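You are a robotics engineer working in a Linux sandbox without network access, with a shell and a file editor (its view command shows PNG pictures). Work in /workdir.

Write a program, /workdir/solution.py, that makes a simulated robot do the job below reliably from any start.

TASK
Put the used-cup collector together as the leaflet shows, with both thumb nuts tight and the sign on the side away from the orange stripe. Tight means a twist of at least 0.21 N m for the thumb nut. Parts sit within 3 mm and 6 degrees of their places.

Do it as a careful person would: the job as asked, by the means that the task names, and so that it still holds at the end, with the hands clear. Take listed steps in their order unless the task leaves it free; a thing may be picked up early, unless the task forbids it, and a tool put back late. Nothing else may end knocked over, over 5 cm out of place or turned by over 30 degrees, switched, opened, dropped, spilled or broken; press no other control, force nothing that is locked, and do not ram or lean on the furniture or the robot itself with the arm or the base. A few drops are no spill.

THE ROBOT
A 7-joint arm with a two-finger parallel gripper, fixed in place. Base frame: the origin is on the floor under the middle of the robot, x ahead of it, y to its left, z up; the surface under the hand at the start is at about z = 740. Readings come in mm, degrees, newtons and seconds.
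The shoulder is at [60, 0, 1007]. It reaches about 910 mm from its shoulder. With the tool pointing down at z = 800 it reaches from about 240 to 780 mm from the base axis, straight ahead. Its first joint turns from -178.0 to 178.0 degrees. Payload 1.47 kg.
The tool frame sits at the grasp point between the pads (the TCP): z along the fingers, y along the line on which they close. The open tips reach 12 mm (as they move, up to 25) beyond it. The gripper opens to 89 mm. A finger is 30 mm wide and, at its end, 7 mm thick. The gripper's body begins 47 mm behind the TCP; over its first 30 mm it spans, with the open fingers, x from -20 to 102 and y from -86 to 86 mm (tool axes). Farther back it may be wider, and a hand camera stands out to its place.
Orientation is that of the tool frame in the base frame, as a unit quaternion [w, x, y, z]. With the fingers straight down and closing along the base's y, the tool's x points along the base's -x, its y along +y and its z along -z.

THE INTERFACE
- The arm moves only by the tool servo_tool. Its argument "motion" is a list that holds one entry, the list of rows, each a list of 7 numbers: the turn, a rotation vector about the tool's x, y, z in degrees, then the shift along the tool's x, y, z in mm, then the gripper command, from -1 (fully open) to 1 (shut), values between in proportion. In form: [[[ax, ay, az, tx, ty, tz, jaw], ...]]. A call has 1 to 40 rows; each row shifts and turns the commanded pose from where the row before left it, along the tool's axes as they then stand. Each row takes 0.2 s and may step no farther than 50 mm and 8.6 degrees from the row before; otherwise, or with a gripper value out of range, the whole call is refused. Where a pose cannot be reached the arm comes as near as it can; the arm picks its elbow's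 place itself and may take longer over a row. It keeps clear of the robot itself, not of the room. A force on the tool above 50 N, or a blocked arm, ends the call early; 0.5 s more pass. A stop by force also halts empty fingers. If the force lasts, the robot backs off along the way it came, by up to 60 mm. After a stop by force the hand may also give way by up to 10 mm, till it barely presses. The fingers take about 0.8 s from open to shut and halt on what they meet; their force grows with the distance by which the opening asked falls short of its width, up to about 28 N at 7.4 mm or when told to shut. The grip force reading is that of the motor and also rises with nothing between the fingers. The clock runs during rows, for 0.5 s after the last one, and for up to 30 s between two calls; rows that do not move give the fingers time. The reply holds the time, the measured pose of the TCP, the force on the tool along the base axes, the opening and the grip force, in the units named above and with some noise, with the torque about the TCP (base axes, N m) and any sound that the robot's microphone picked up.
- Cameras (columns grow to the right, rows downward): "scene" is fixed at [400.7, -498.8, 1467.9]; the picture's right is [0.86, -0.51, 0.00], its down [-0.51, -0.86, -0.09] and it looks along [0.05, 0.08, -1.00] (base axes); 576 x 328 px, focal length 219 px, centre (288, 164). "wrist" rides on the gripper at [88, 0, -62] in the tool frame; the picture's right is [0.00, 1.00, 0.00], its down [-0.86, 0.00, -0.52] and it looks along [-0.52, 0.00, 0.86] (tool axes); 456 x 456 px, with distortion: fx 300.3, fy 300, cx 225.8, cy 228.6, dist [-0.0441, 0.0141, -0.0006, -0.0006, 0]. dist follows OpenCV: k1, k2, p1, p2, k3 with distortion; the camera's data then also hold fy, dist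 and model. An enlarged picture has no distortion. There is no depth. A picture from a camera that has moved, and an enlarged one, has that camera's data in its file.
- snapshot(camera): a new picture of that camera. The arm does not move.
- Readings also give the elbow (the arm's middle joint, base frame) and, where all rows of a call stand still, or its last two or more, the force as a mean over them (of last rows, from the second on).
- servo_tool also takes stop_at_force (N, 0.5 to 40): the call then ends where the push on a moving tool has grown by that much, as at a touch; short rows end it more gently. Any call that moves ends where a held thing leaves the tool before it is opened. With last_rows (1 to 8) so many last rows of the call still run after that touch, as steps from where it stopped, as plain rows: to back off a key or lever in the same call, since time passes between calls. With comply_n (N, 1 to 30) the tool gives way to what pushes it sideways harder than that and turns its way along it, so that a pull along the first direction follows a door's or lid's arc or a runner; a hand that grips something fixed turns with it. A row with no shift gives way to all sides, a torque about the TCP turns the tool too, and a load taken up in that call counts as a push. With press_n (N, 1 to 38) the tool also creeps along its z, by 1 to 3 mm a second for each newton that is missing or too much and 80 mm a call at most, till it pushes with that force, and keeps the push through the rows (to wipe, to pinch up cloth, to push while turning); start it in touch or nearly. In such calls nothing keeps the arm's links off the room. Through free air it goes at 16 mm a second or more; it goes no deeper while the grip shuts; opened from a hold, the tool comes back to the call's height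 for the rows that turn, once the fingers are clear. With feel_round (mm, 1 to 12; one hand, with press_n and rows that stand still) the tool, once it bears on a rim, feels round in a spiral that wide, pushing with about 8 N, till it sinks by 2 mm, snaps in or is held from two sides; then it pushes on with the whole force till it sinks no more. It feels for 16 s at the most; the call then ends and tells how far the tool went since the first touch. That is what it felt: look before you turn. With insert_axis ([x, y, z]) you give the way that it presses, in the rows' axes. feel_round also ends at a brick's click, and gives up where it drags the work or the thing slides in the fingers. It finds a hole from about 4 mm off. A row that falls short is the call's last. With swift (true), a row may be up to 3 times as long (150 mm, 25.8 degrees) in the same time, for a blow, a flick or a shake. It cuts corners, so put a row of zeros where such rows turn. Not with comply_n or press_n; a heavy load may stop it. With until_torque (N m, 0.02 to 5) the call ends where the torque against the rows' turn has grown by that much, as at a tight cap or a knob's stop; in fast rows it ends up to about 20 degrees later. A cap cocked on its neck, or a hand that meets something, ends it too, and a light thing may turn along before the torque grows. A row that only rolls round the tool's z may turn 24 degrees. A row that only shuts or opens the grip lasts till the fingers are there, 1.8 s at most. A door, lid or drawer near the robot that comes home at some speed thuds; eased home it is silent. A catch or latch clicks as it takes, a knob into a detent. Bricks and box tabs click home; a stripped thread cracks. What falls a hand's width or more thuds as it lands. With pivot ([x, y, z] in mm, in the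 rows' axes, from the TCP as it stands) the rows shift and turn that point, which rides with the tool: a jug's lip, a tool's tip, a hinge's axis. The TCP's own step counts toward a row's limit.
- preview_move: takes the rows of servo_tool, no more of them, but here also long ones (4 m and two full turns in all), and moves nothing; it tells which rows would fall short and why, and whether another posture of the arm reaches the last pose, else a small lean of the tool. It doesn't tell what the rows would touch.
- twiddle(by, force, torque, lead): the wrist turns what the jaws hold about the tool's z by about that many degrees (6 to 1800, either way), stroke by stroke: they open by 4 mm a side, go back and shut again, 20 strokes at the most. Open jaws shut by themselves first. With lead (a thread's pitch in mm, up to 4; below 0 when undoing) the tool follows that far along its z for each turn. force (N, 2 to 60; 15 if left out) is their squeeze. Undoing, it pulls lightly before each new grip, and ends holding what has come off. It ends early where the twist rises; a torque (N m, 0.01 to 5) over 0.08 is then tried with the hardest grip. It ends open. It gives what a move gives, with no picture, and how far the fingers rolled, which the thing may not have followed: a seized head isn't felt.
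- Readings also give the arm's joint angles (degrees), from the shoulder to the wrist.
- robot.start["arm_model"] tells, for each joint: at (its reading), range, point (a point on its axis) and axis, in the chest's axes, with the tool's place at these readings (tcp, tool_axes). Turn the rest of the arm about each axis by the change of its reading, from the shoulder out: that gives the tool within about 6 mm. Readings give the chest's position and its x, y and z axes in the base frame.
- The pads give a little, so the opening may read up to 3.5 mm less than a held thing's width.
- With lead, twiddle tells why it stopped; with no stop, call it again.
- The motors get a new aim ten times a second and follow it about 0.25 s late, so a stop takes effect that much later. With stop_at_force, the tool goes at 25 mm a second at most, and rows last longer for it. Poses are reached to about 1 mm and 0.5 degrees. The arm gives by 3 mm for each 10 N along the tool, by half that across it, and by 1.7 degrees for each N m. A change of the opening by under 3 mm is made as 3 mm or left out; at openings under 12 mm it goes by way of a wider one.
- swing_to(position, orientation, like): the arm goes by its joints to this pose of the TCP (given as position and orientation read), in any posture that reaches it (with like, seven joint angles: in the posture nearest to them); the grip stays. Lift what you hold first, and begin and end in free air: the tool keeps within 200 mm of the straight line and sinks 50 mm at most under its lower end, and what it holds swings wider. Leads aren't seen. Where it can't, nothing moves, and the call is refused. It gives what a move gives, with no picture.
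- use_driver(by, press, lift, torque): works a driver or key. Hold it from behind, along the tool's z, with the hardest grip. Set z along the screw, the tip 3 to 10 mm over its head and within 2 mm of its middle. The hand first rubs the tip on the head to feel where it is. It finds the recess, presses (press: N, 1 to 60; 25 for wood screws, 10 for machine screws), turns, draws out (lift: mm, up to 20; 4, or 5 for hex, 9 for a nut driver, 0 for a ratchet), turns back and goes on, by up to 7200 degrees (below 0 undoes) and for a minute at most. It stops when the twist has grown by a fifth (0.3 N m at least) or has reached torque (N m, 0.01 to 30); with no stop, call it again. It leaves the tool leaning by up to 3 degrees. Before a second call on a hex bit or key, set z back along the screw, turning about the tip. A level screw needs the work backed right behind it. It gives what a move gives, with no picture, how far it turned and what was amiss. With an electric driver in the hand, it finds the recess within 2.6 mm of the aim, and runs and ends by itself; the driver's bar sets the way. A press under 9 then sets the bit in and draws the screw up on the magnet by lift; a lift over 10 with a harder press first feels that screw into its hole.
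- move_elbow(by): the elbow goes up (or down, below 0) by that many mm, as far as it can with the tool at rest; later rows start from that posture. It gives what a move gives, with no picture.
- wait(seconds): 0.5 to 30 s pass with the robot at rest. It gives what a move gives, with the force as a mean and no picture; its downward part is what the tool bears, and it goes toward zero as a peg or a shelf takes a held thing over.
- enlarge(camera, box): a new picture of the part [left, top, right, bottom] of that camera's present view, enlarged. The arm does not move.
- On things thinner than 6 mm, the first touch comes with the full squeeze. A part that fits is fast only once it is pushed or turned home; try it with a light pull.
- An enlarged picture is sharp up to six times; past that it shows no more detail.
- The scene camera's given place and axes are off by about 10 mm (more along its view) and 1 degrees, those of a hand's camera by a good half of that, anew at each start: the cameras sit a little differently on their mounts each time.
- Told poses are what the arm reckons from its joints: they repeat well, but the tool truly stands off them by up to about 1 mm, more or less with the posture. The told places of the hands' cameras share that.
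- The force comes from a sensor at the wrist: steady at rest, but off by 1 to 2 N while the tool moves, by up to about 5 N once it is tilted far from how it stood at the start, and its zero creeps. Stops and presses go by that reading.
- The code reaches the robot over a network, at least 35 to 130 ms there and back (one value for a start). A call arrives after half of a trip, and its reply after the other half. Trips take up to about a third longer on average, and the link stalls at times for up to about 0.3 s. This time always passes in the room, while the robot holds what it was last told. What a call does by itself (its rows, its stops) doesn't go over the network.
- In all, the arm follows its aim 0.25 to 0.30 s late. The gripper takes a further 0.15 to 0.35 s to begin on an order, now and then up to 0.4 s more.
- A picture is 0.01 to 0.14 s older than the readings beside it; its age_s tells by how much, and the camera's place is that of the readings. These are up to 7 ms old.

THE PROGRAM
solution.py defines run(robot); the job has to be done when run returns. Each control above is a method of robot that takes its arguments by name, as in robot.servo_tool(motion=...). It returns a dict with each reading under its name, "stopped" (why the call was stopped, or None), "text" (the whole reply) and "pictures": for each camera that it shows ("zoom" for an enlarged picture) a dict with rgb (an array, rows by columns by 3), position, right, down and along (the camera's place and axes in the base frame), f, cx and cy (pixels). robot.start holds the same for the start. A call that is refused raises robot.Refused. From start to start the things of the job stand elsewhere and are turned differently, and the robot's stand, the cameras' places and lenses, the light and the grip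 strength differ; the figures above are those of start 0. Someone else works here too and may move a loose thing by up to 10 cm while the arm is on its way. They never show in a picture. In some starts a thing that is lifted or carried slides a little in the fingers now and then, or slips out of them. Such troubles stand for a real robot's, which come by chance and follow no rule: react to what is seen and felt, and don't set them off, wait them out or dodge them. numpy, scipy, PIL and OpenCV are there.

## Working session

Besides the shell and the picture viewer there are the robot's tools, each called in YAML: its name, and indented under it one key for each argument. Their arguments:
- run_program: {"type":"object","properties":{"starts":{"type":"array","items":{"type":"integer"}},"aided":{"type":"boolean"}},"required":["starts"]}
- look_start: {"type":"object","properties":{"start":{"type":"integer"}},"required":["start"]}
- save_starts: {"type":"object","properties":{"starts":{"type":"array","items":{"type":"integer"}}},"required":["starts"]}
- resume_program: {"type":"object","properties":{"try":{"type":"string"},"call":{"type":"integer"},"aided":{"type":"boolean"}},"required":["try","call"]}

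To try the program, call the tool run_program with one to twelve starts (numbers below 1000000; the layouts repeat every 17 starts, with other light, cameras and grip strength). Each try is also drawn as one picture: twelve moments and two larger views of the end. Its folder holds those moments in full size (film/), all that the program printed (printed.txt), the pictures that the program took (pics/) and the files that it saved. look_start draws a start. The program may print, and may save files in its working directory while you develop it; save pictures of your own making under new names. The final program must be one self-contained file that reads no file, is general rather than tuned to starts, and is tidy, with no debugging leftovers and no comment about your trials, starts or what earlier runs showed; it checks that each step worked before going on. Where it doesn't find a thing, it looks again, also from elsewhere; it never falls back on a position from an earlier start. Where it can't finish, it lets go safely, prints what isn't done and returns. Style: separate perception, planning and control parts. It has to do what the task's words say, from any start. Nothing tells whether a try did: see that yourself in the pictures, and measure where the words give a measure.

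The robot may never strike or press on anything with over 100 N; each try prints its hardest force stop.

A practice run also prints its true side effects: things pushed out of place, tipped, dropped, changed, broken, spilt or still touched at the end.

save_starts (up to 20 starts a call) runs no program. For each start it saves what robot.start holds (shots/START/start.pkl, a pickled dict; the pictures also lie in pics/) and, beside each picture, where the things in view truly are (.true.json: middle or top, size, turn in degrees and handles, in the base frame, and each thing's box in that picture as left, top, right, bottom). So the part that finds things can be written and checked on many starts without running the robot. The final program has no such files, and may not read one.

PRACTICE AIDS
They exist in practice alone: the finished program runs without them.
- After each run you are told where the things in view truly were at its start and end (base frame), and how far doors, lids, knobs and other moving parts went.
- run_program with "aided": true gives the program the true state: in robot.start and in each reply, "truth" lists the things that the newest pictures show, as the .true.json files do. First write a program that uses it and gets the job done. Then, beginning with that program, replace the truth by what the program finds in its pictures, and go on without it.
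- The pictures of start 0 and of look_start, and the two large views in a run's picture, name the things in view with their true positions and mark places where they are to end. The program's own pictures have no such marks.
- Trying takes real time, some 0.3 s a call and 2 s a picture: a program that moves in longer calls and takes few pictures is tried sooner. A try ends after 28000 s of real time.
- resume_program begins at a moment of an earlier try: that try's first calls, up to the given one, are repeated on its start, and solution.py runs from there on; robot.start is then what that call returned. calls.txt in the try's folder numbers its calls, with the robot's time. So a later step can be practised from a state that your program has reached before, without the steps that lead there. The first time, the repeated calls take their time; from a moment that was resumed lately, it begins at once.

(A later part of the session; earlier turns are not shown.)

View /tmp/m.png

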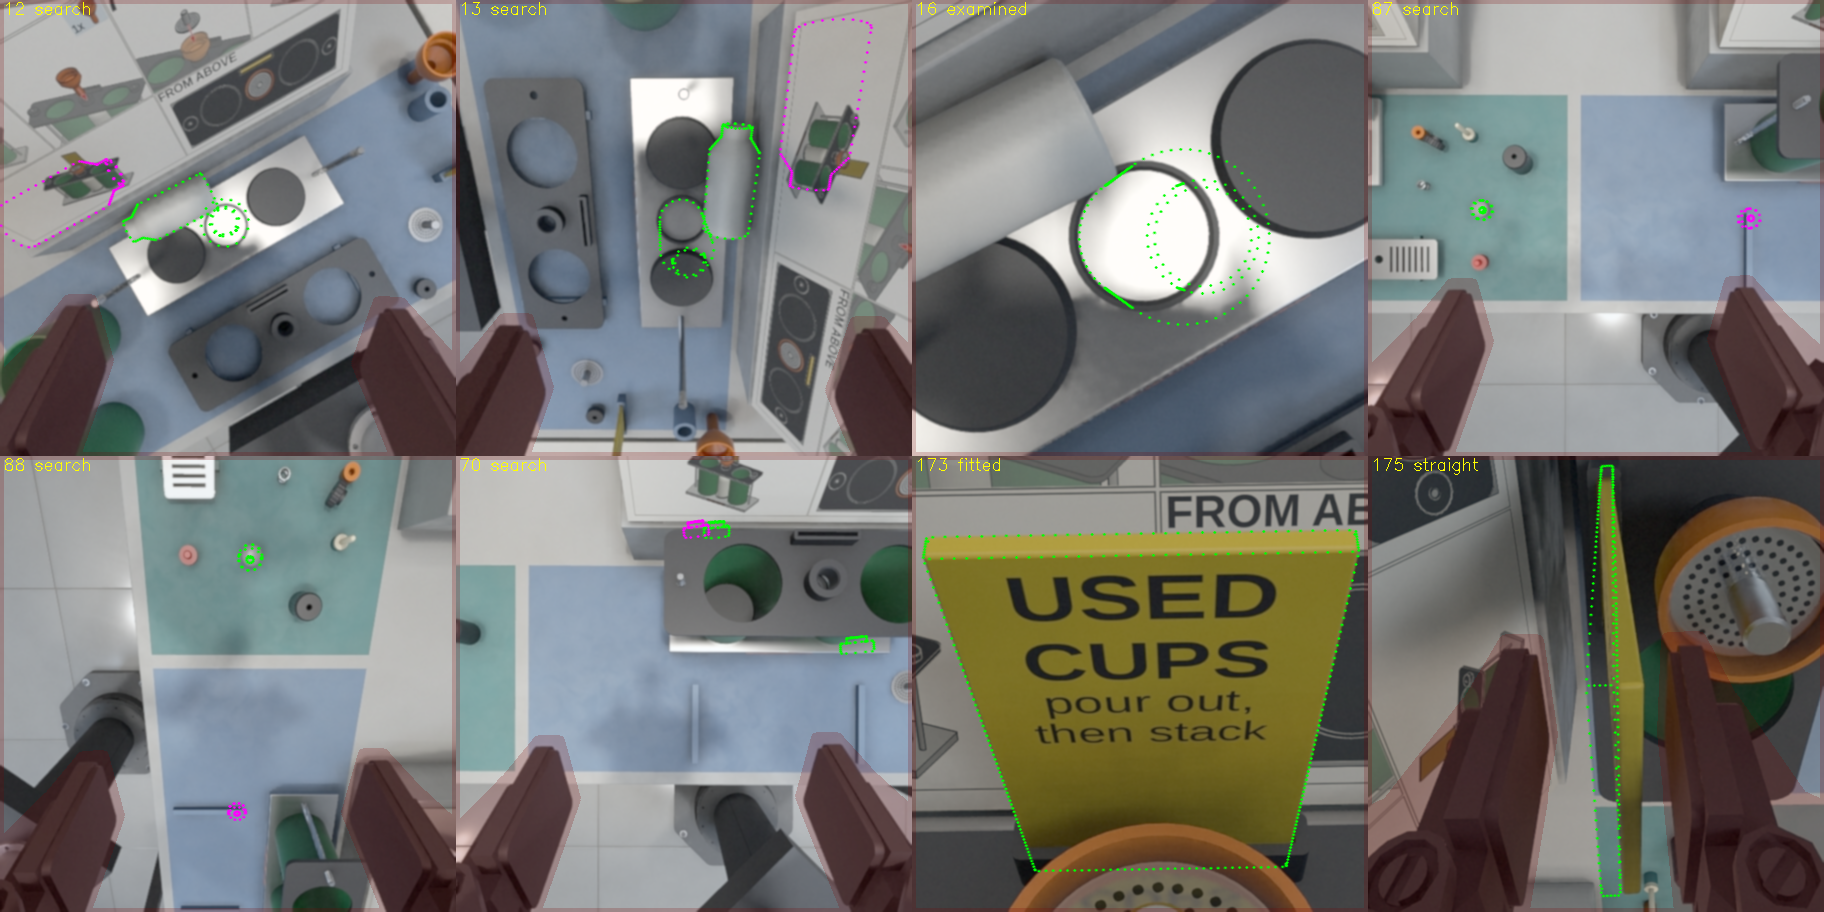

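```bash
cd /workdir/dev; wc -l src/*; cat src/h_job.py
```

```text
    97 src/a_geometry.py
   230 src/b_shapes.py
    85 src/c_parts.py
   484 src/d_perception.py
    55 src/e_kinematics.py
   405 src/f_planning.py
    92 src/g_control.py
   613 src/h_job.py
  2061 total
# ============================================================================
# The job
# ============================================================================

class Bench:
    """The robot at its table: it moves about freely and keeps track of where things are."""
    ABOVE = (180, 31)  # (facing, lean) at which the hand camera looks straight down
    ALL_SIDES = (ABOVE, (270, 10), (90, 10), (0, 5))
    LOW_SIDES = (ABOVE, (270, -5), (90, -5))

    def __init__(self, robot):
        self.kinematics = Kinematics(robot.start)
        self.arm = Arm(robot, self.kinematics)
        self.camera = Camera(robot.start["pictures"]["wrist"], self.kinematics.tool)
        self.scene = self.planner = self.base = None
        self.held = self.grip = self.hold = None  # the thing in the fingers, its grip, its pose in the tool frame

    # ---- moving and looking ----

    def riding(self):
        """Points on everything that moves with the tool."""
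        points = hand_points(self.arm.opening)
        return np.vstack([points, apply(self.hold, self.held.part.skin)]) if self.held else points

    def swing(self, joints):
        if not self.arm.swing(joints):
            raise Trouble(f"the arm was stopped on its way ({self.arm.stopped})")

    def move(self, goal, step=25.):
        if not self.arm.move(goal, step):
            raise Trouble(f"the arm was stopped on its way ({self.arm.stopped})")

    def travel(self, goal):
        task = self.arm.aim, self.arm.joints, goal, self.riding()
        route = self.held and self.planner.low_route(*task, self.held.part, self.hold) or self.planner.route(*task)
        if route is None:
            raise Trouble("there is no free way for the arm")
        if not np.allclose(route[0], self.arm.aim):
            self.move(route[0])
        for joints in route[1]:
            self.swing(joints)
        self.move(goal)

    def look(self, points=None):
        """A picture of these points, or of all that the hand camera sees."""
        self.arm.rest()
        whole = [0, 0, self.camera.width, self.camera.width]
        box = whole if points is None else self.camera.box_around(self.arm.tool, points)
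        return View(self.camera, self.arm.picture(box), self.arm.tool[:3, 3], self.arm.opening)

    def look_from(self, target, distance, sides, points=None, blockers=()):
        """Pictures of the target from about these sides (facing on the site, lean), as far as the arm gets there."""
        views = []
        for facing, lean in sides:
            facing += heading(self.scene.site[:3, 0])
            tool = self.planner.viewpoint(target, distance, facing, lean, self.riding(), blockers)
            if tool is not None:
                self.travel(tool)
                views.append(self.look(points))
        return views

    def others(self, thing):
        """All things but this one, with the held thing where it is now."""
        if self.held:
            self.held.at = self.arm.tool @ self.hold
        return [other for other in self.scene.things + [self.held] if other and other is not thing]

    # ---- finding things ----

    def find_base(self):
        """Sweeps the table with the camera till the base is seen; sets up the scene around it."""
        foot = self.kinematics.shoulder * [1, 1, 0]
        self.move(shifted(self.arm.aim, max(TABLE + 370 - self.arm.aim[2, 3], 0) * Z))
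        first = heading(self.arm.tool[:3, 3] - foot)
        for radius, aside in itertools.product((430, 520), (0, -25, 25, -50, 50, -80, 80)):
            bearing = first + aside
            joints = self.kinematics.solve(hand(foot + turn(Z, bearing) @ [radius, 0, TABLE + 370], bearing + 180, 31))
            if joints is None:
                continue
            self.swing(joints)
            view = self.look()
            places = grid(pose([*view.pose[:2, 3], TABLE]), (-340, 340), (-340, 340), 8)
            for guess in candidates([view], BASE, ways_to_lie(BASE, np.eye(4)), places, 8, 1, 2):
                sighting = measure([view], BASE, guess, slack(8, 4, .7, 3))
                if sighting.edges > .6 and sighting.in_view > .4:
                    site = levelled(sighting.at)
                    if site[:3, 0] @ (site[:3, 3] - foot) < 0:
                        site = site @ HALF_TURN
                    self.camera.set_balance(view, apply(sighting.at, BASE.flecks))
                    self.scene = Scene(site, self.kinematics.shoulder)
                    self.planner = Planner(self.kinematics, self.scene, self.camera)
                    self.base = Thing(BASE, site)
                    self.scene.things.append(self.base)
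                    return self.look()
        raise Trouble("the base is nowhere to be seen")

    def survey(self):
        """Looks over the table, sets the camera right by the base, and finds all parts."""
        views = [self.find_base()]
        site = self.scene.site
        self.scene.unseen = [(Bulk((560, 900), (0, 140), (10, 0)), site)]
        for x, y, distance, side in ((-20, 290, 420, self.ABOVE), (-20, 30, 380, (270, 0)), (-20, 0, 380, self.ABOVE),
                                     (-20, -280, 400, self.ABOVE), (110, -320, 380, self.ABOVE),
                                     (-30, -260, 420, (270, 5)), (0, -30, 380, (90, 0)), (-40, 260, 420, (90, 5))):
            views += self.look_from(apply(site, (x, y, 20)), distance, [side])
        for spread in slack(9, 5, .7, 2), slack(3, 3, .7, 1):
            sightings = [(view, measure([view], BASE, self.base.at, spread)) for view in views]
            good = [(view, seen.at) for view, seen in sightings if seen.edges > .5 and seen.in_view > .7]
            if len(good) < 3:
                raise Trouble("the base does not show well enough to set the camera by it")
            self.base.at = calibrate(self.camera, good, levelled(self.base.at))
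        note("calibration", len(good), twist_of(self.camera.mount), twist_of(self.base.at))
        self.scene.place_fittings(levelled(self.base.at))
        self.search_table(views)
        self.scene.unseen = []
        note("things", len(views), [(t.part.name, twist_of(inverse(self.base.at) @ t.at).round().tolist()) for t in self.scene.things])

    def take_stock(self, views):
        """Notes the missing parts that these pictures show; True if none is missing any more."""
        for part, count in KIT.items():
            missing = count - len(self.scene.of(part))
            for at in find(views, part, self.scene.open_table(6), 6, self.scene.things, missing) if missing else ():
                self.scene.things.append(Thing(part, at))
        return all(len(self.scene.of(part)) == count for part, count in KIT.items())

    def search_table(self, views):
        """Adds pictures from all over the table to these, till every part is found."""
        for side in self.ALL_SIDES[:3]:
            if len(views) > 5 and self.take_stock(views):
                return
            for x, y in (120, 320), (-100, 300), (-140, 0), (-100, -300), (140, -320):
                views += self.look_from(apply(self.scene.site, (x, y, 20)), 360, [side])
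        self.take_stock(views)

    def find_stripe(self):
        """Turns the base's frame so that its x points away from the orange stripe."""
        front, plain = apply(self.base.at, [(-58, y, z) for y in (-70, 70) for z in (-10, 30)]), 0
        for facing in 50, -50, 25, -25:
            for view in self.look_from(front.mean(0), 330, [(facing, -20)], front):
                orange, in_view = stripe_share(view, self.base.at)
                note("stripe", orange, in_view, view=view)
                if in_view > .5 and orange > .5:
                    return
                plain += in_view > .5
        if plain < 2:
            raise Trouble("the front of the base does not show")
        self.base.at = self.base.at @ HALF_TURN

    def check_collector(self):
        """Sees that the base stands where it stood, following it if not, and that what was fitted is still on it."""
        built = self.scene.built()
        whole, rest = joined(built), [thing for thing in self.scene.things if thing not in built]
        middle, views = apply(self.base.at, 60 * Z), []
        for sides in self.ALL_SIDES[:1], self.ALL_SIDES[1:]:
            views += self.look_from(middle, 400, sides)
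            guesses = [self.base.at]
            if len(views) > 1:
                ways = [pose(self.base.at[2, 3] * Z, self.base.at[:3, :3] @ turn(Z, a)) for a in range(-32, 33, 4)]
                places = grid(pose(middle * [1, 1, 0]), (-120, 121), (-120, 121), 6)
                guesses += candidates(views, whole, ways, places, 6, 2)
            best = max((measure(views, whole, guess, slack(4, .1, .02, 2), rest) for guess in guesses if views),
                       key=lambda sighting: sighting.merit, default=None)
            if best: note("collector", best, whole, twist_of(inverse(self.base.at) @ best.at), view=views[-1])
            if best and best.merit > (.55 if len(views) == 1 else .4):
                break
        else:
            raise Trouble("the base is nowhere to be seen")
        if not same_pose(BASE, best.at, self.base.at, 1.2, .5):
            self.scene.shift_built(best.at @ inverse(self.base.at))
        for thing in () if any(thing.part is PLATE for thing in built) else built[1:]:
            sighting = measure(views, thing.part, thing.at, slack(1, 1, 1, 1), self.others(thing))
            note("still there", sighting, thing.part)
            if sighting.edges < .35 and sighting.in_view > .3:
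                thing.loose = thing.doubtful = True
                raise Setback(f"the {thing.part.name} has left its place")

    def locate(self, thing):
        """Measures a loose thing from above, and searches for it and its neighbours if they are not as they were."""
        near = [other for other in self.scene.things if other.loose and other is not thing
                and np.linalg.norm(other.middle - thing.middle) < 170]
        for view in [] if thing.doubtful else self.look_from(thing.middle, 250 + .4 * thing.part.size, [self.ABOVE]):
            for other in [thing] + near:
                spread = slack(4, 3, 3, 3) if other.part is PLATE else slack(4, 1.5, 2, 5)
                sighting = measure([view], other.part, other.at, spread, self.others(other))
                if other is thing: note("locate", sighting, other.part, view=view)
                if other is not thing:
                    other.doubtful = sighting.merit < .3 and sighting.in_view > .7
                elif sighting.merit > (.5 if thing.part.size > 100 else .6) and (thing.upright or thing.part is SIGN):
                    thing.at = right_way_round([view], thing.part, sighting.at)
                else:
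                    thing.doubtful = True
        if thing.doubtful:
            places = sorted(grid(self.scene.site, (-130, 131), (-360, 361), 240),
                            key=lambda place: np.linalg.norm(place - thing.middle))
            if not self.search(thing, [thing.middle] + places):
                raise Trouble(f"the {thing.part.name} is nowhere to be seen")
        for other in near:
            if other.doubtful:
                self.search(other, [other.middle])

    def search(self, thing, places):
        """Looks for a thing that has been moved or has fallen, around these places in turn; True if it is found."""
        def worth(sighting):
            """A find counts for less where it came to nothing before."""
            return sighting.merit * .85 ** sum(same_pose(thing.part, sighting.at, at, 15, 181) for at in thing.finds)

        found = []
        for place in places:
            found += self.look_around(thing, place)
            if any(worth(sighting) > .57 for sighting in found):
                break
        if found:
            thing.at, thing.doubtful = max(found, key=worth).at, False
            thing.finds.append(thing.at)
        return bool(found)

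    def look_around(self, thing, place):
        """What looks like the thing around this place, also on a closer look."""
        centre, others = np.r_[place[:2], TABLE + 70], [other for other in self.others(thing) if not other.doubtful]
        region = centre + list(itertools.product((-170, 170), (-170, 170), (-70, 60)))
        views = self.look_from(centre, 400, self.ALL_SIDES, region)
        guesses = find_fallen(views, thing, centre, 150, 6, others, [thing.at])
        for view in views: note("search", *[x for g in guesses[:3] for x in (g, thing.part)], view=view)
        found = []
        for guess in guesses[:4]:
            if guess.merit > max([.25] + [.85 * sighting.merit for sighting in found]):
                middle = apply(guess.at, thing.part.middle)
                around = middle + (thing.part.size / 2 + 15) * np.r_[np.eye(3), -np.eye(3)]
                views = self.look_from(middle, 200 + .5 * thing.part.size, self.LOW_SIDES, around, others)
                closer = find_fallen(views, thing, middle, 12, 3, others, [guess.at])[:1]
                for view in views: note("examined", *[x for g in closer for x in (g, thing.part)], view=view)
                found += [sighting for sighting in closer if sighting.merit > .45]
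        return found


class Assembly(Bench):
    """Builds the collector step by step."""
    TRIES = 7
    TWIST, LEAST_TWIST = .3, .25  # N m: what the nuts are tightened with, and the least that passes
    MOST_LEAN = 2.3               # of the sign in its slot

    def keep_trying(self, step):
        """Repeats a step, clearing up after each trouble, till it goes through."""
        for attempt in range(self.TRIES):
            try:
                if attempt:
                    self.recover()
                return step()
            except Trouble as trouble:
                note("TROUBLE", str(trouble))
                if attempt == self.TRIES - 1:
                    raise
                print(f"Trying again: {trouble}.")

    # ---- picking up ----

    def pick(self, thing, grip, hold, spin):
        """Takes the thing with this grasp, and lifts it."""
        arm, part, thing.at = self.arm, thing.part, thing.at @ spin
        thing.tried.append(thing.at @ hold)
        arm.set_fingers(grip.opening)
        standoff = tip_reach(grip.opening) + 10 - apply(inverse(hold), part.skin)[:, 2].min()
        self.travel(self.planner.way_out(thing.at @ hold, int(np.clip(standoff, 20, 70)), self.riding()))
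        view = self.look(thing.skin)
        flat = part is not PLATE and settled(part, thing.at, self.base.at[2, 3]) is not None
        spread = slack(2.5, .15, .3, 1.5) if flat else slack(2.5, 2, 1.5, 1.5)
        if part is SIGN and thing.upright:
            spread[4] = 2.5  # it may lean in its holder
< truncated lines 279-326 >
...st, part, twist_of(inverse(pads) @ best.at @ inverse(view.tool @ self.hold) @ pads), self.arm.opening, view=view)
        if self.arm.opening < 1 or best.merit < .2 < best.in_view:
            raise Trouble(f"the {part.name} is not in the fingers as it was")
        if best.merit >= .2:
            self.hold = inverse(view.tool) @ best.at
        return view

    # ---- putting down ----

    def carrying_to(self, at):
        """The tool pose that brings the held thing to `at`, with as little turning as its shape allows."""
        now = self.arm.aim @ self.hold
        at = max((at @ spin for spin in spins(self.held.part)), key=lambda p: np.sum(p[:3, :3] * now[:3, :3]))
        if not self.held.part.symmetry:
            at = pose(at[:3, 3], turn_between(now[:3, 2], at[:3, 2]) @ now[:3, :3])
        return at @ inverse(self.hold)

    def bring_over(self, at, height):
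        """Carries the held thing to this height above the pose `at`."""
        hold = inverse(self.hold)
        spin = self.planner.stance(self.held.part, shifted(at, 2 * Z), self.grip, hold, margin=.3)[1]
        if spin is None:
            raise Trouble(f"the {self.held.part.name} cannot be put there as it is held")
        self.travel(shifted(at @ spin @ hold, height * Z))

    def lower(self, target, depth):
        """Lowers the held thing into a seat that is this deep; True if it went all the way down."""
        def standing_off():
            return apply(self.arm.tool @ self.hold - target, self.held.part.middle)[2]

        self.move(self.carrying_to(shifted(target, max(standing_off(), depth + 6) * Z)), 5)
        self.arm.feel(self.carrying_to(shifted(target, -3 * Z)), 5)
        note("lowered", twist_of(inverse(target) @ self.arm.tool @ self.hold), self.arm.stopped)
        if depth and standing_off() > 2 and self.arm.opening > 1:
            self.arm.search_hole(-Z, 4, 8)
            note("searched", twist_of(inverse(target) @ self.arm.tool @ self.hold), self.arm.stopped)
        if self.arm.opening < 1:
            raise Trouble(f"the {self.held.part.name} has left the fingers")
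        return standing_off() < 2

    def insert(self, carrier, seat, depth):
        """Brings the held thing over its seat on the carrier and lowers it in; returns where the seat was seen."""
        part = self.held.part
        self.bring_over(carrier.at @ seat, depth + 18)
        for _ in range(3):
            view = self.check_hold(apply(carrier.at @ seat, 1.3 * part.skin[part.skin[:, 2] < depth]))
            sighting = measure([view], carrier.part, carrier.at, slack(1.2, .3, .1, .2), self.others(carrier))
            note("carrier", sighting, carrier.part, twist_of(inverse(carrier.at) @ sighting.at), view=view)
            shows = sighting.edges > .5 and sighting.in_view > .15
            if not shows:
                whole = measure([view], joined(self.scene.built()), self.base.at, slack(1.2, .3, .1, .2), [self.held])
                note("whole", whole, BASE)
                if whole.edges < .25 and whole.in_view > .1:
                    raise Trouble("the collector is not where it was")
            target = (sighting.at if shows else carrier.at) @ seat
            if self.lower(target, depth):
                return target
            self.move(self.carrying_to(shifted(target, (depth + 18) * Z)), 10)
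        raise Trouble(f"the {part.name} does not go in")

    def let_go(self):
        """Opens the fingers and draws them back."""
        self.held.at = self.arm.tool @ self.hold
        self.arm.set_fingers(self.grip.opening)
        self.scene.things.append(self.held)
        self.held = None
        self.move(self.planner.way_out(self.arm.aim, 70, self.riding()), 10)

    def set_down(self, at):
        """Puts the held thing on the table, or back into its holder."""
        depth = HOLDER_DEPTH if self.held.part is SIGN and at[2, 2] > .97 else 0
        self.bring_over(at, depth + 25)
        with contextlib.suppress(Trouble):  # however it is held, it can be lowered by feel
            self.check_hold()
        self.lower(at, depth)
        self.held.doubtful = True
        self.let_go()

    def recover(self):
        """Gets the hand empty after a trouble."""
        self.arm.rest()
        if self.held and self.arm.opening < 1:
            note("dropped", self.held.part, apply(inverse(self.base.at), self.arm.tool[:3, 3]), view=self.look())
            thing, self.held = self.held, None
            thing.at = shifted(thing.source, (self.arm.tool @ self.hold - thing.source)[:3, 3] * [1, 1, 0])
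            thing.doubtful, thing.tried = True, []
            self.scene.things.append(thing)
            self.move(self.planner.way_out(self.arm.aim, 70, self.riding()), 10)
            self.arm.set_fingers(Arm.WIDEST)
        if self.held:
            self.set_down(self.held.source)

    # ---- the steps ----

    def fit(self, part, carrier, seat, depth):
        """Finds a loose part and puts it at its seat on the carrier, into which it goes by `depth`."""
        def attempt():
            if sum(thing.part in KIT for thing in self.scene.things) < sum(KIT.values()):
                self.search_table([])
            self.check_collector()
            place = carrier.at @ seat
            loose = [thing for thing in self.scene.of(part) if thing.loose]
            if not loose:
                raise Trouble(f"the {part.name} is nowhere to be seen")
            thing = min(loose, key=lambda other: np.linalg.norm(other.middle - place[:3, 3]))
            thing.seat = place
            self.locate(thing)
            if not seated(part, thing.at, place):
                self.take(thing)
                place = self.insert(carrier, seat, depth)
                self.let_go()
                view = self.look(thing.skin)
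                sighting = measure([view], part, place, slack(1.5, 1.5, 1.5, 1.5), self.others(thing))
                note("fitted", sighting, part, twist_of(inverse(place) @ sighting.at), view=view)
                if sighting.merit < .25 or not seated(part, sighting.at, place):
                    raise Trouble(f"the {part.name} does not seem to sit in its place")
                thing.at = sighting.at
            thing.at, thing.loose = thing.at if part is PLATE else place, False
            note("done", part)
            return thing

        fitted = [thing for thing in self.scene.of(part)
                  if not thing.loose and np.linalg.norm((thing.at - carrier.at @ seat)[:2, 3]) < 10]
        return fitted[0] if fitted else self.keep_trying(attempt)

    def take(self, thing):
        """Picks a thing up so that it can go to its seat.

        One that lies awkwardly is first set down another way, or pushed into the open.
        """
        for _ in range(6):
            resting = None if thing.part is PLATE else settled(thing.part, thing.at, self.base.at[2, 3])
            thing.at = thing.at if resting is None else resting
            if grasp := self.planner.grasp(thing, thing.seat):
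                return self.pick(thing, *grasp)
            if stopover := self.planner.stopover(thing):
                note("stopover", thing.part, twist_of(inverse(self.base.at) @ stopover[0]))
                self.pick(thing, *stopover[1])
                self.set_down(stopover[0])
                thing.tried = []
            elif stroke := self.planner.nudge(thing):
                self.nudge(thing, *stroke)
            else:
                break
            self.locate(thing)
        thing.doubtful = True
        raise Trouble(f"there is no way to take the {thing.part.name}")

    def nudge(self, thing, first, way, dragging):
        """Pushes or drags a thing along gently with the shut fingers."""
        thing.tried.append(first)
        self.arm.set_fingers(0)
        self.travel(shifted(first, 50 * Z))
        thing.doubtful = True
        touches = not self.arm.feel(shifted(first, -9 * dragging * Z), 3)
        if touches == dragging:
            self.move(shifted(self.arm.aim, -1.2 * dragging * Z))
            begun = self.arm.tool
            self.arm.feel(shifted(self.arm.aim, way), 9 if dragging else 5)
            note("stroke", self.arm.stopped)
            thing.at = shifted(thing.at, (self.arm.tool - begun)[:3, 3] * [1, 1, 0])
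            self.move(shifted(self.arm.aim, 3 * (Z if dragging else -unit(way))), 3)
        note("pushed", thing.part, dragging, way, (self.arm.tool - first)[:3, 3], self.arm.stopped, view=self.look())
        self.move(shifted(self.arm.aim, 50 * Z), 10)
        self.arm.set_fingers(Arm.WIDEST)

    def straddle(self, thing):
        """Puts the open fingers round a fitted thing, as straight from above as may be."""
        grip = thing.part.grips[0]
        for hold, _ in self.planner.holds(thing.part, grip):
            spin = self.planner.stance(thing.part, thing.at, grip, hold, [thing], margin=.3)[1]
            if spin is not None:
                self.arm.set_fingers(grip.opening)
                self.travel(backed(thing.at @ spin @ hold, 40))
                return self.move(thing.at @ spin @ hold, 10)
        raise Trouble(f"the {thing.part.name} is out of reach")

    @staticmethod
    def gap_under(nut):
        return THREAD + (nut.at - nut.seat)[2, 3]

    def turn_nut(self, nut, turns, **options):
        """Turns a nut on its post and measures where that leaves it; returns why the turning stopped, if it did."""
        self.straddle(nut)
        self.arm.twiddle(360 * turns, lead=PITCH * np.sign(turns), **options)
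        stopped = self.arm.stopped or ""
        view = self.look(nut.middle + 1.5 * (nut.skin - nut.middle))
        expected = shifted(nut.at, -min(turns * PITCH, self.gap_under(nut)) * Z)
        sighting = measure([view], NUT, expected, slack(.1, 3, .1, .1))
        nut.at = shifted(nut.at, (sighting.at - nut.at)[2, 3] * Z)
        note("turned", sighting, NUT, turns, stopped, "gap", self.gap_under(nut), view=view)
        self.move(backed(self.arm.aim, 40))
        return stopped

    def run_down(self, nut):
        """Turns a nut down its thread till it nearly meets the plate; bearing on it alone, it would lever it up."""
        while (gap := self.gap_under(nut)) > 1.7:
            self.turn_nut(nut, min((gap - 1) / PITCH, 2.5))
            if self.gap_under(nut) > gap - .1:
                self.turn_nut(nut, -.5)
                raise Trouble("a thumb nut does not run down its thread")

    def tighten(self, nut):
        stopped = self.turn_nut(nut, 2.5, torque=self.TWIST)
        told = re.search(r"about ([\d.]+) N m", stopped)
        if "torque asked for" not in stopped and not (told and float(told[1]) >= self.LEAST_TWIST):
            raise Trouble("a thumb nut has not taken the full twist")
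        if self.gap_under(nut) > 2.3:
            self.turn_nut(nut, -1)
            raise Trouble("a thumb nut is fast but not down on the plate")

    def stand_straight(self, sign):
        """The sign has play in its slot: while it leans, one finger eases it just past upright."""
        self.straddle(sign)
        around, across, grip = self.arm.aim, sign.at[:3, 0], SIGN.grips[0]
        touch, past, pushed = (grip.opening - grip.width) / 2, dict.fromkeys(SIDES, 1.2), None
        for _ in range(9):
            view = self.look(sign.skin)
            sighting = measure([view], SIGN, sign.at, np.array([.5, 1, .5, .5, 3, .5]), self.others(sign), sign.at)
            lean = 90 - angle_between(sighting.at[:3, 2], across)
            note("straight", sighting, SIGN, lean, past, view=view)
            if abs(lean) < self.MOST_LEAN:
                break
            way = -1 if lean > 0 else 1
            if pushed:
                past[pushed] += .35 if way == pushed else -.5  # it fell back, or went over
            self.move(shifted(around, (touch - 7) * way * across), 3)
            self.move(shifted(around, (touch + past[way]) * way * across), .7)
            self.move(around, 3)
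            self.arm.rest(2)
            pushed = way
        self.move(backed(self.arm.aim, 50), 10)
        if abs(lean) >= self.MOST_LEAN:
            raise Trouble("the sign does not stay upright")

    def fit_tubes(self):
        for side in SIDES:
            self.fit(TUBE, self.base, pose((0, side * SPIGOT_Y, DECK)), 12)

    def fit_nuts(self):
        height = PLATE_FOOT + PLATE_TOP + THREAD
        seats = [pose((0, side * POST_Y, height)) for side in SIDES]
        first, second = [self.fit(NUT, self.base, seat, POST_TOP - height) for seat in seats]
        for action, nut in ((self.run_down, second), (self.run_down, first), (self.tighten, first),
                            (self.tighten, second), (self.tighten, first)):
            self.keep_trying(lambda: action(nut))

    def fit_sign(self):
        sign = self.fit(SIGN, self.scene.of(PLATE)[0], pose((SLOT_X, 0, PLATE_TOP)), SLOT_TOP - PLATE_TOP)
        self.keep_trying(lambda: self.stand_straight(sign))

    def steps(self):
        """The leaflet's steps in their order, as (name, action)."""
        def one(part):
            return self.scene.of(part)[0]

        return [
            ("finding the parts", lambda: self.keep_trying(self.survey)),
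            ("finding the stripe", lambda: self.keep_trying(self.find_stripe)),
            ("the drain bottle", lambda: self.fit(BOTTLE, self.base, pose((0, 0, DECK)), 8)),
            ("the cup tubes", self.fit_tubes),
            ("the top plate", lambda: self.fit(PLATE, self.base, pose((0, 0, PLATE_FOOT)), POST_TOP - PLATE_FOOT)),
            ("the thumb nuts", self.fit_nuts),
            ("the funnel", lambda: self.fit(FUNNEL, one(PLATE), pose((0, 0, COLLAR_TOP - SPOUT)), SPOUT)),
            ("the strainer", lambda: self.fit(STRAINER, one(FUNNEL), pose((0, 0, LEDGE)), 70 - LEDGE)),
            ("the sign", self.fit_sign)]

    def withdraw(self):
        """Puts down whatever is still held, and takes the hand clear of everything."""
        try:
            self.recover()
        except Trouble:
            if self.held:
                self.arm.feel(shifted(self.arm.aim, (TABLE - self.arm.aim[2, 3]) * Z), 4)
                self.let_go()
        if self.scene:
            self.look_from(apply(self.scene.site, (-60, 0, 100)), 380, [self.ABOVE])


def run(robot):
    job = Assembly(robot)
    steps, done, setbacks = job.steps(), 0, 0
    while done < len(steps):
        try:
            steps[done][1]()
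            done += 1
        except (Setback, Trouble, robot.Refused) as trouble:
            if not isinstance(trouble, Setback) or setbacks == job.TRIES:
                print(f"Stopped: {trouble}. Not done: {', '.join(name for name, _ in steps[done:])}.")
                break
            print(f"Going back: {trouble}.")
            done, setbacks = 2, setbacks + 1
    else:
        print("The collector is put together.")
    try:
        job.withdraw()
    except (Trouble, robot.Refused) as trouble:
        print(f"The hand could not be taken clear: {trouble}.")
```

```bash
cd /workdir/dev; sed -n 275,330p src/h_job.py; cat src/g_control.py
```

```text
            thing.at = sighting.at
        tool, clear = thing.at @ hold, arm.aim
        self.move(backed(tool, (inverse(clear) @ tool)[2, 3]))
        if not arm.feel(tool, 4):
            note("met", twist_of(inverse(tool) @ arm.tool), arm.opening, arm.stopped, view=self.look())
            short = (inverse(arm.tool) @ tool)[2, 3]
            if short > max(.85 * grip.bite, 2):
                self.move(clear)
                raise Trouble(f"the fingers met something on the way to the {part.name}")
            self.move(backed(tool, short + tip_reach(grip.width) - tip_reach(grip.opening)))
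        arm.set_fingers(0)
        note("grip", arm.opening)
        if not max(grip.width - 4.5, 1) < arm.opening < grip.width + 4:
            arm.set_fingers(grip.opening)
            self.move(clear)
            raise Trouble(f"the fingers missed the {part.name}")
        self.scene.things.remove(thing)
        self.held, self.grip, thing.source, thing.finds = thing, grip, thing.at, []
        self.hold = shifted(inverse(hold), (inverse(arm.tool) @ tool)[:3, 3] * [1, 0, 1])
        self.move(shifted(arm.aim, 15 * Z), 5)
        self.move(shifted(arm.aim, 25 * Z), 10)
        self.check_hold()

    def check_hold(self, also=np.zeros((0, 3))):
        """Measures how the held thing sits in the fingers now; returns the picture, which `also` shows these points."""
        part, skin = self.held.part, apply(self.arm.tool @ self.hold, self.held.part.skin)
        view = self.look(np.vstack([also, skin + 5 * Z, skin - 18 * Z]))
        across = view.tool[:3, 1]
        level = unit(np.cross(across, Z)) if abs(across[2]) < .9 else view.tool[:3, 0]
        pads = pose(apply(view.tool, (tip_reach(self.arm.opening) - self.grip.bite) * Z),
                    np.c_[level, across, np.cross(level, across)])
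        # It may have slid down, or also swung between the pads, a little or a lot.
        spreads = [.15, .4, 5, .3, .4, .3], [3, .6, 7, .5, 7, .5], [5, .6, 9, .5, 25, .5]
        best, guess = None, view.tool @ self.hold
        if part is SIGN and self.grip.corner is None:
            spreads, guess = [[0, .4, 0, .25, 0, .4]], sign_by_its_ends(view, guess, pads)
        for spread in spreads:
            if best is None or best.edges < .7:
                sighting = measure([view], part, guess, np.array(spread), self.others(self.held), pads)
                if best is None or sighting.edges > best.edges + .1:
                    best = sighting
        note("in hand", best, part, twist_of(inverse(pads) @ best.at @ inverse(view.tool @ self.hold) @ pads), self.arm.opening, view=view)
        if self.arm.opening < 1 or best.merit < .2 < best.in_view:
            raise Trouble(f"the {part.name} is not in the fingers as it was")
        if best.merit >= .2:
            self.hold = inverse(view.tool) @ best.at
        return view

    # ---- putting down ----

    def carrying_to(self, at):
        """The tool pose that brings the held thing to `at`, with as little turning as its shape allows."""
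        now = self.arm.aim @ self.hold
        at = max((at @ spin for spin in spins(self.held.part)), key=lambda p: np.sum(p[:3, :3] * now[:3, :3]))
        if not self.held.part.symmetry:
            at = pose(at[:3, 3], turn_between(now[:3, 2], at[:3, 2]) @ now[:3, :3])
# ============================================================================
# Control
# ============================================================================

class Trouble(Exception):
    """Something did not go as planned; the step is tried again."""


class Setback(Exception):
    """An earlier step has come undone."""


class Arm:
    """Moves the tool and the fingers, and keeps the latest readings."""
    WIDEST = 88.9

    def __init__(self, robot, kinematics):
        self.robot, self.kinematics, self.jaw = robot, kinematics, -1.
        self._read(robot.start)
        self.aim = self.tool  # the commanded pose, from which the rows of servo_tool count

    def _read(self, reply):
        w, x, y, z = reply["orientation"]
        self.tool = pose(reply["position"], Rotation.from_quat([x, y, z, w]).as_matrix())
        self.joints, self.opening = np.array(reply["joint angles"]), reply["grip_width"]
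        self.stopped = reply.get("stopped")

    def _servo(self, rows, **options):
        try:
            self._read(self.robot.servo_tool(motion=[[[*map(float, row), self.jaw] for row in rows]], **options))
        except self.robot.Refused as refusal:
            raise Trouble(f"a move was refused ({refusal})") from refusal

    def picture(self, box):
        return self.robot.enlarge(camera="wrist", box=box)["pictures"]["zoom"]

    def rest(self, seconds=.5):
        self._read(self.robot.wait(seconds=seconds))

    def follow(self, path, **options):
        """Goes through these poses, which lie close together; False if it was stopped on the way."""
        for first in range(0, len(path), 40):
            poses = [self.aim] + path[first:first + 40]
            self._servo([np.roll(twist_of(inverse(a) @ b), 3) for a, b in zip(poses, poses[1:])], **options)
            self.aim = poses[-1]
            if self.stopped:
                self.aim = self.tool
                if "on the row's line" in self.stopped:
                    line = [between(a, b, share) for a, b in zip(poses, poses[1:]) for share in np.linspace(0, 1, 21)]
                    self.aim = min(line, key=lambda at: np.linalg.norm((at - self.tool)[:3, 3]))
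                return False
        return True

    def move(self, goal, step=25., **options):
        """Goes straight to the goal; False if it was stopped on the way."""
        way = twist_of(inverse(self.aim) @ goal)
        count = int(np.ceil(max(np.linalg.norm(way[:3]) / step, np.linalg.norm(way[3:]) / 6, 1)))
        return self.follow([between(self.aim, goal, (i + 1) / count) for i in range(count)], **options)

    def feel(self, goal, force=5):
        """Goes slowly to the goal; False if it touched something first."""
        return self.move(goal, 4, stop_at_force=force)

    def swing(self, joints):
        """Goes by the joints to this posture; False if it was stopped on the way."""
        tool = self.kinematics.forward(joints)[0]
        x, y, z, w = Rotation.from_matrix(tool[:3, :3]).as_quat().tolist()
        try:
            self._read(self.robot.swing_to(position=tool[:3, 3].tolist(), orientation=[w, x, y, z],
                                           like=joints.tolist()))
        except self.robot.Refused:
            count = int(np.abs(joints - self.joints) @ [15, 15, 10, 10, 8, 8, 6] / 35) + 2
            path = [self.kinematics.forward(posture)[0] for posture in np.linspace(self.joints, joints, count)]
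            return self.move(path[0]) and self.follow(path[1:])
        self.aim = self.tool if self.stopped else tool
        return not self.stopped

    def set_fingers(self, opening):
        self.jaw = float(np.clip(1 - 2 * opening / self.WIDEST, -1, 1))
        self._servo(np.zeros((2, 6)))

    def search_hole(self, direction, radius, force):
        """Presses the held part along `direction` and lets it feel round for the way in."""
        self._servo(np.zeros((2, 6)), press_n=force, feel_round=radius,
                    insert_axis=(self.aim[:3, :3].T @ direction).tolist())
        self.aim = self.tool

    def twiddle(self, by, **options):
        self._read(self.robot.twiddle(by=float(by), **options))
        self.aim, self.jaw = self.tool, float(np.clip(1 - 2 * self.opening / self.WIDEST, -1, 1))
```

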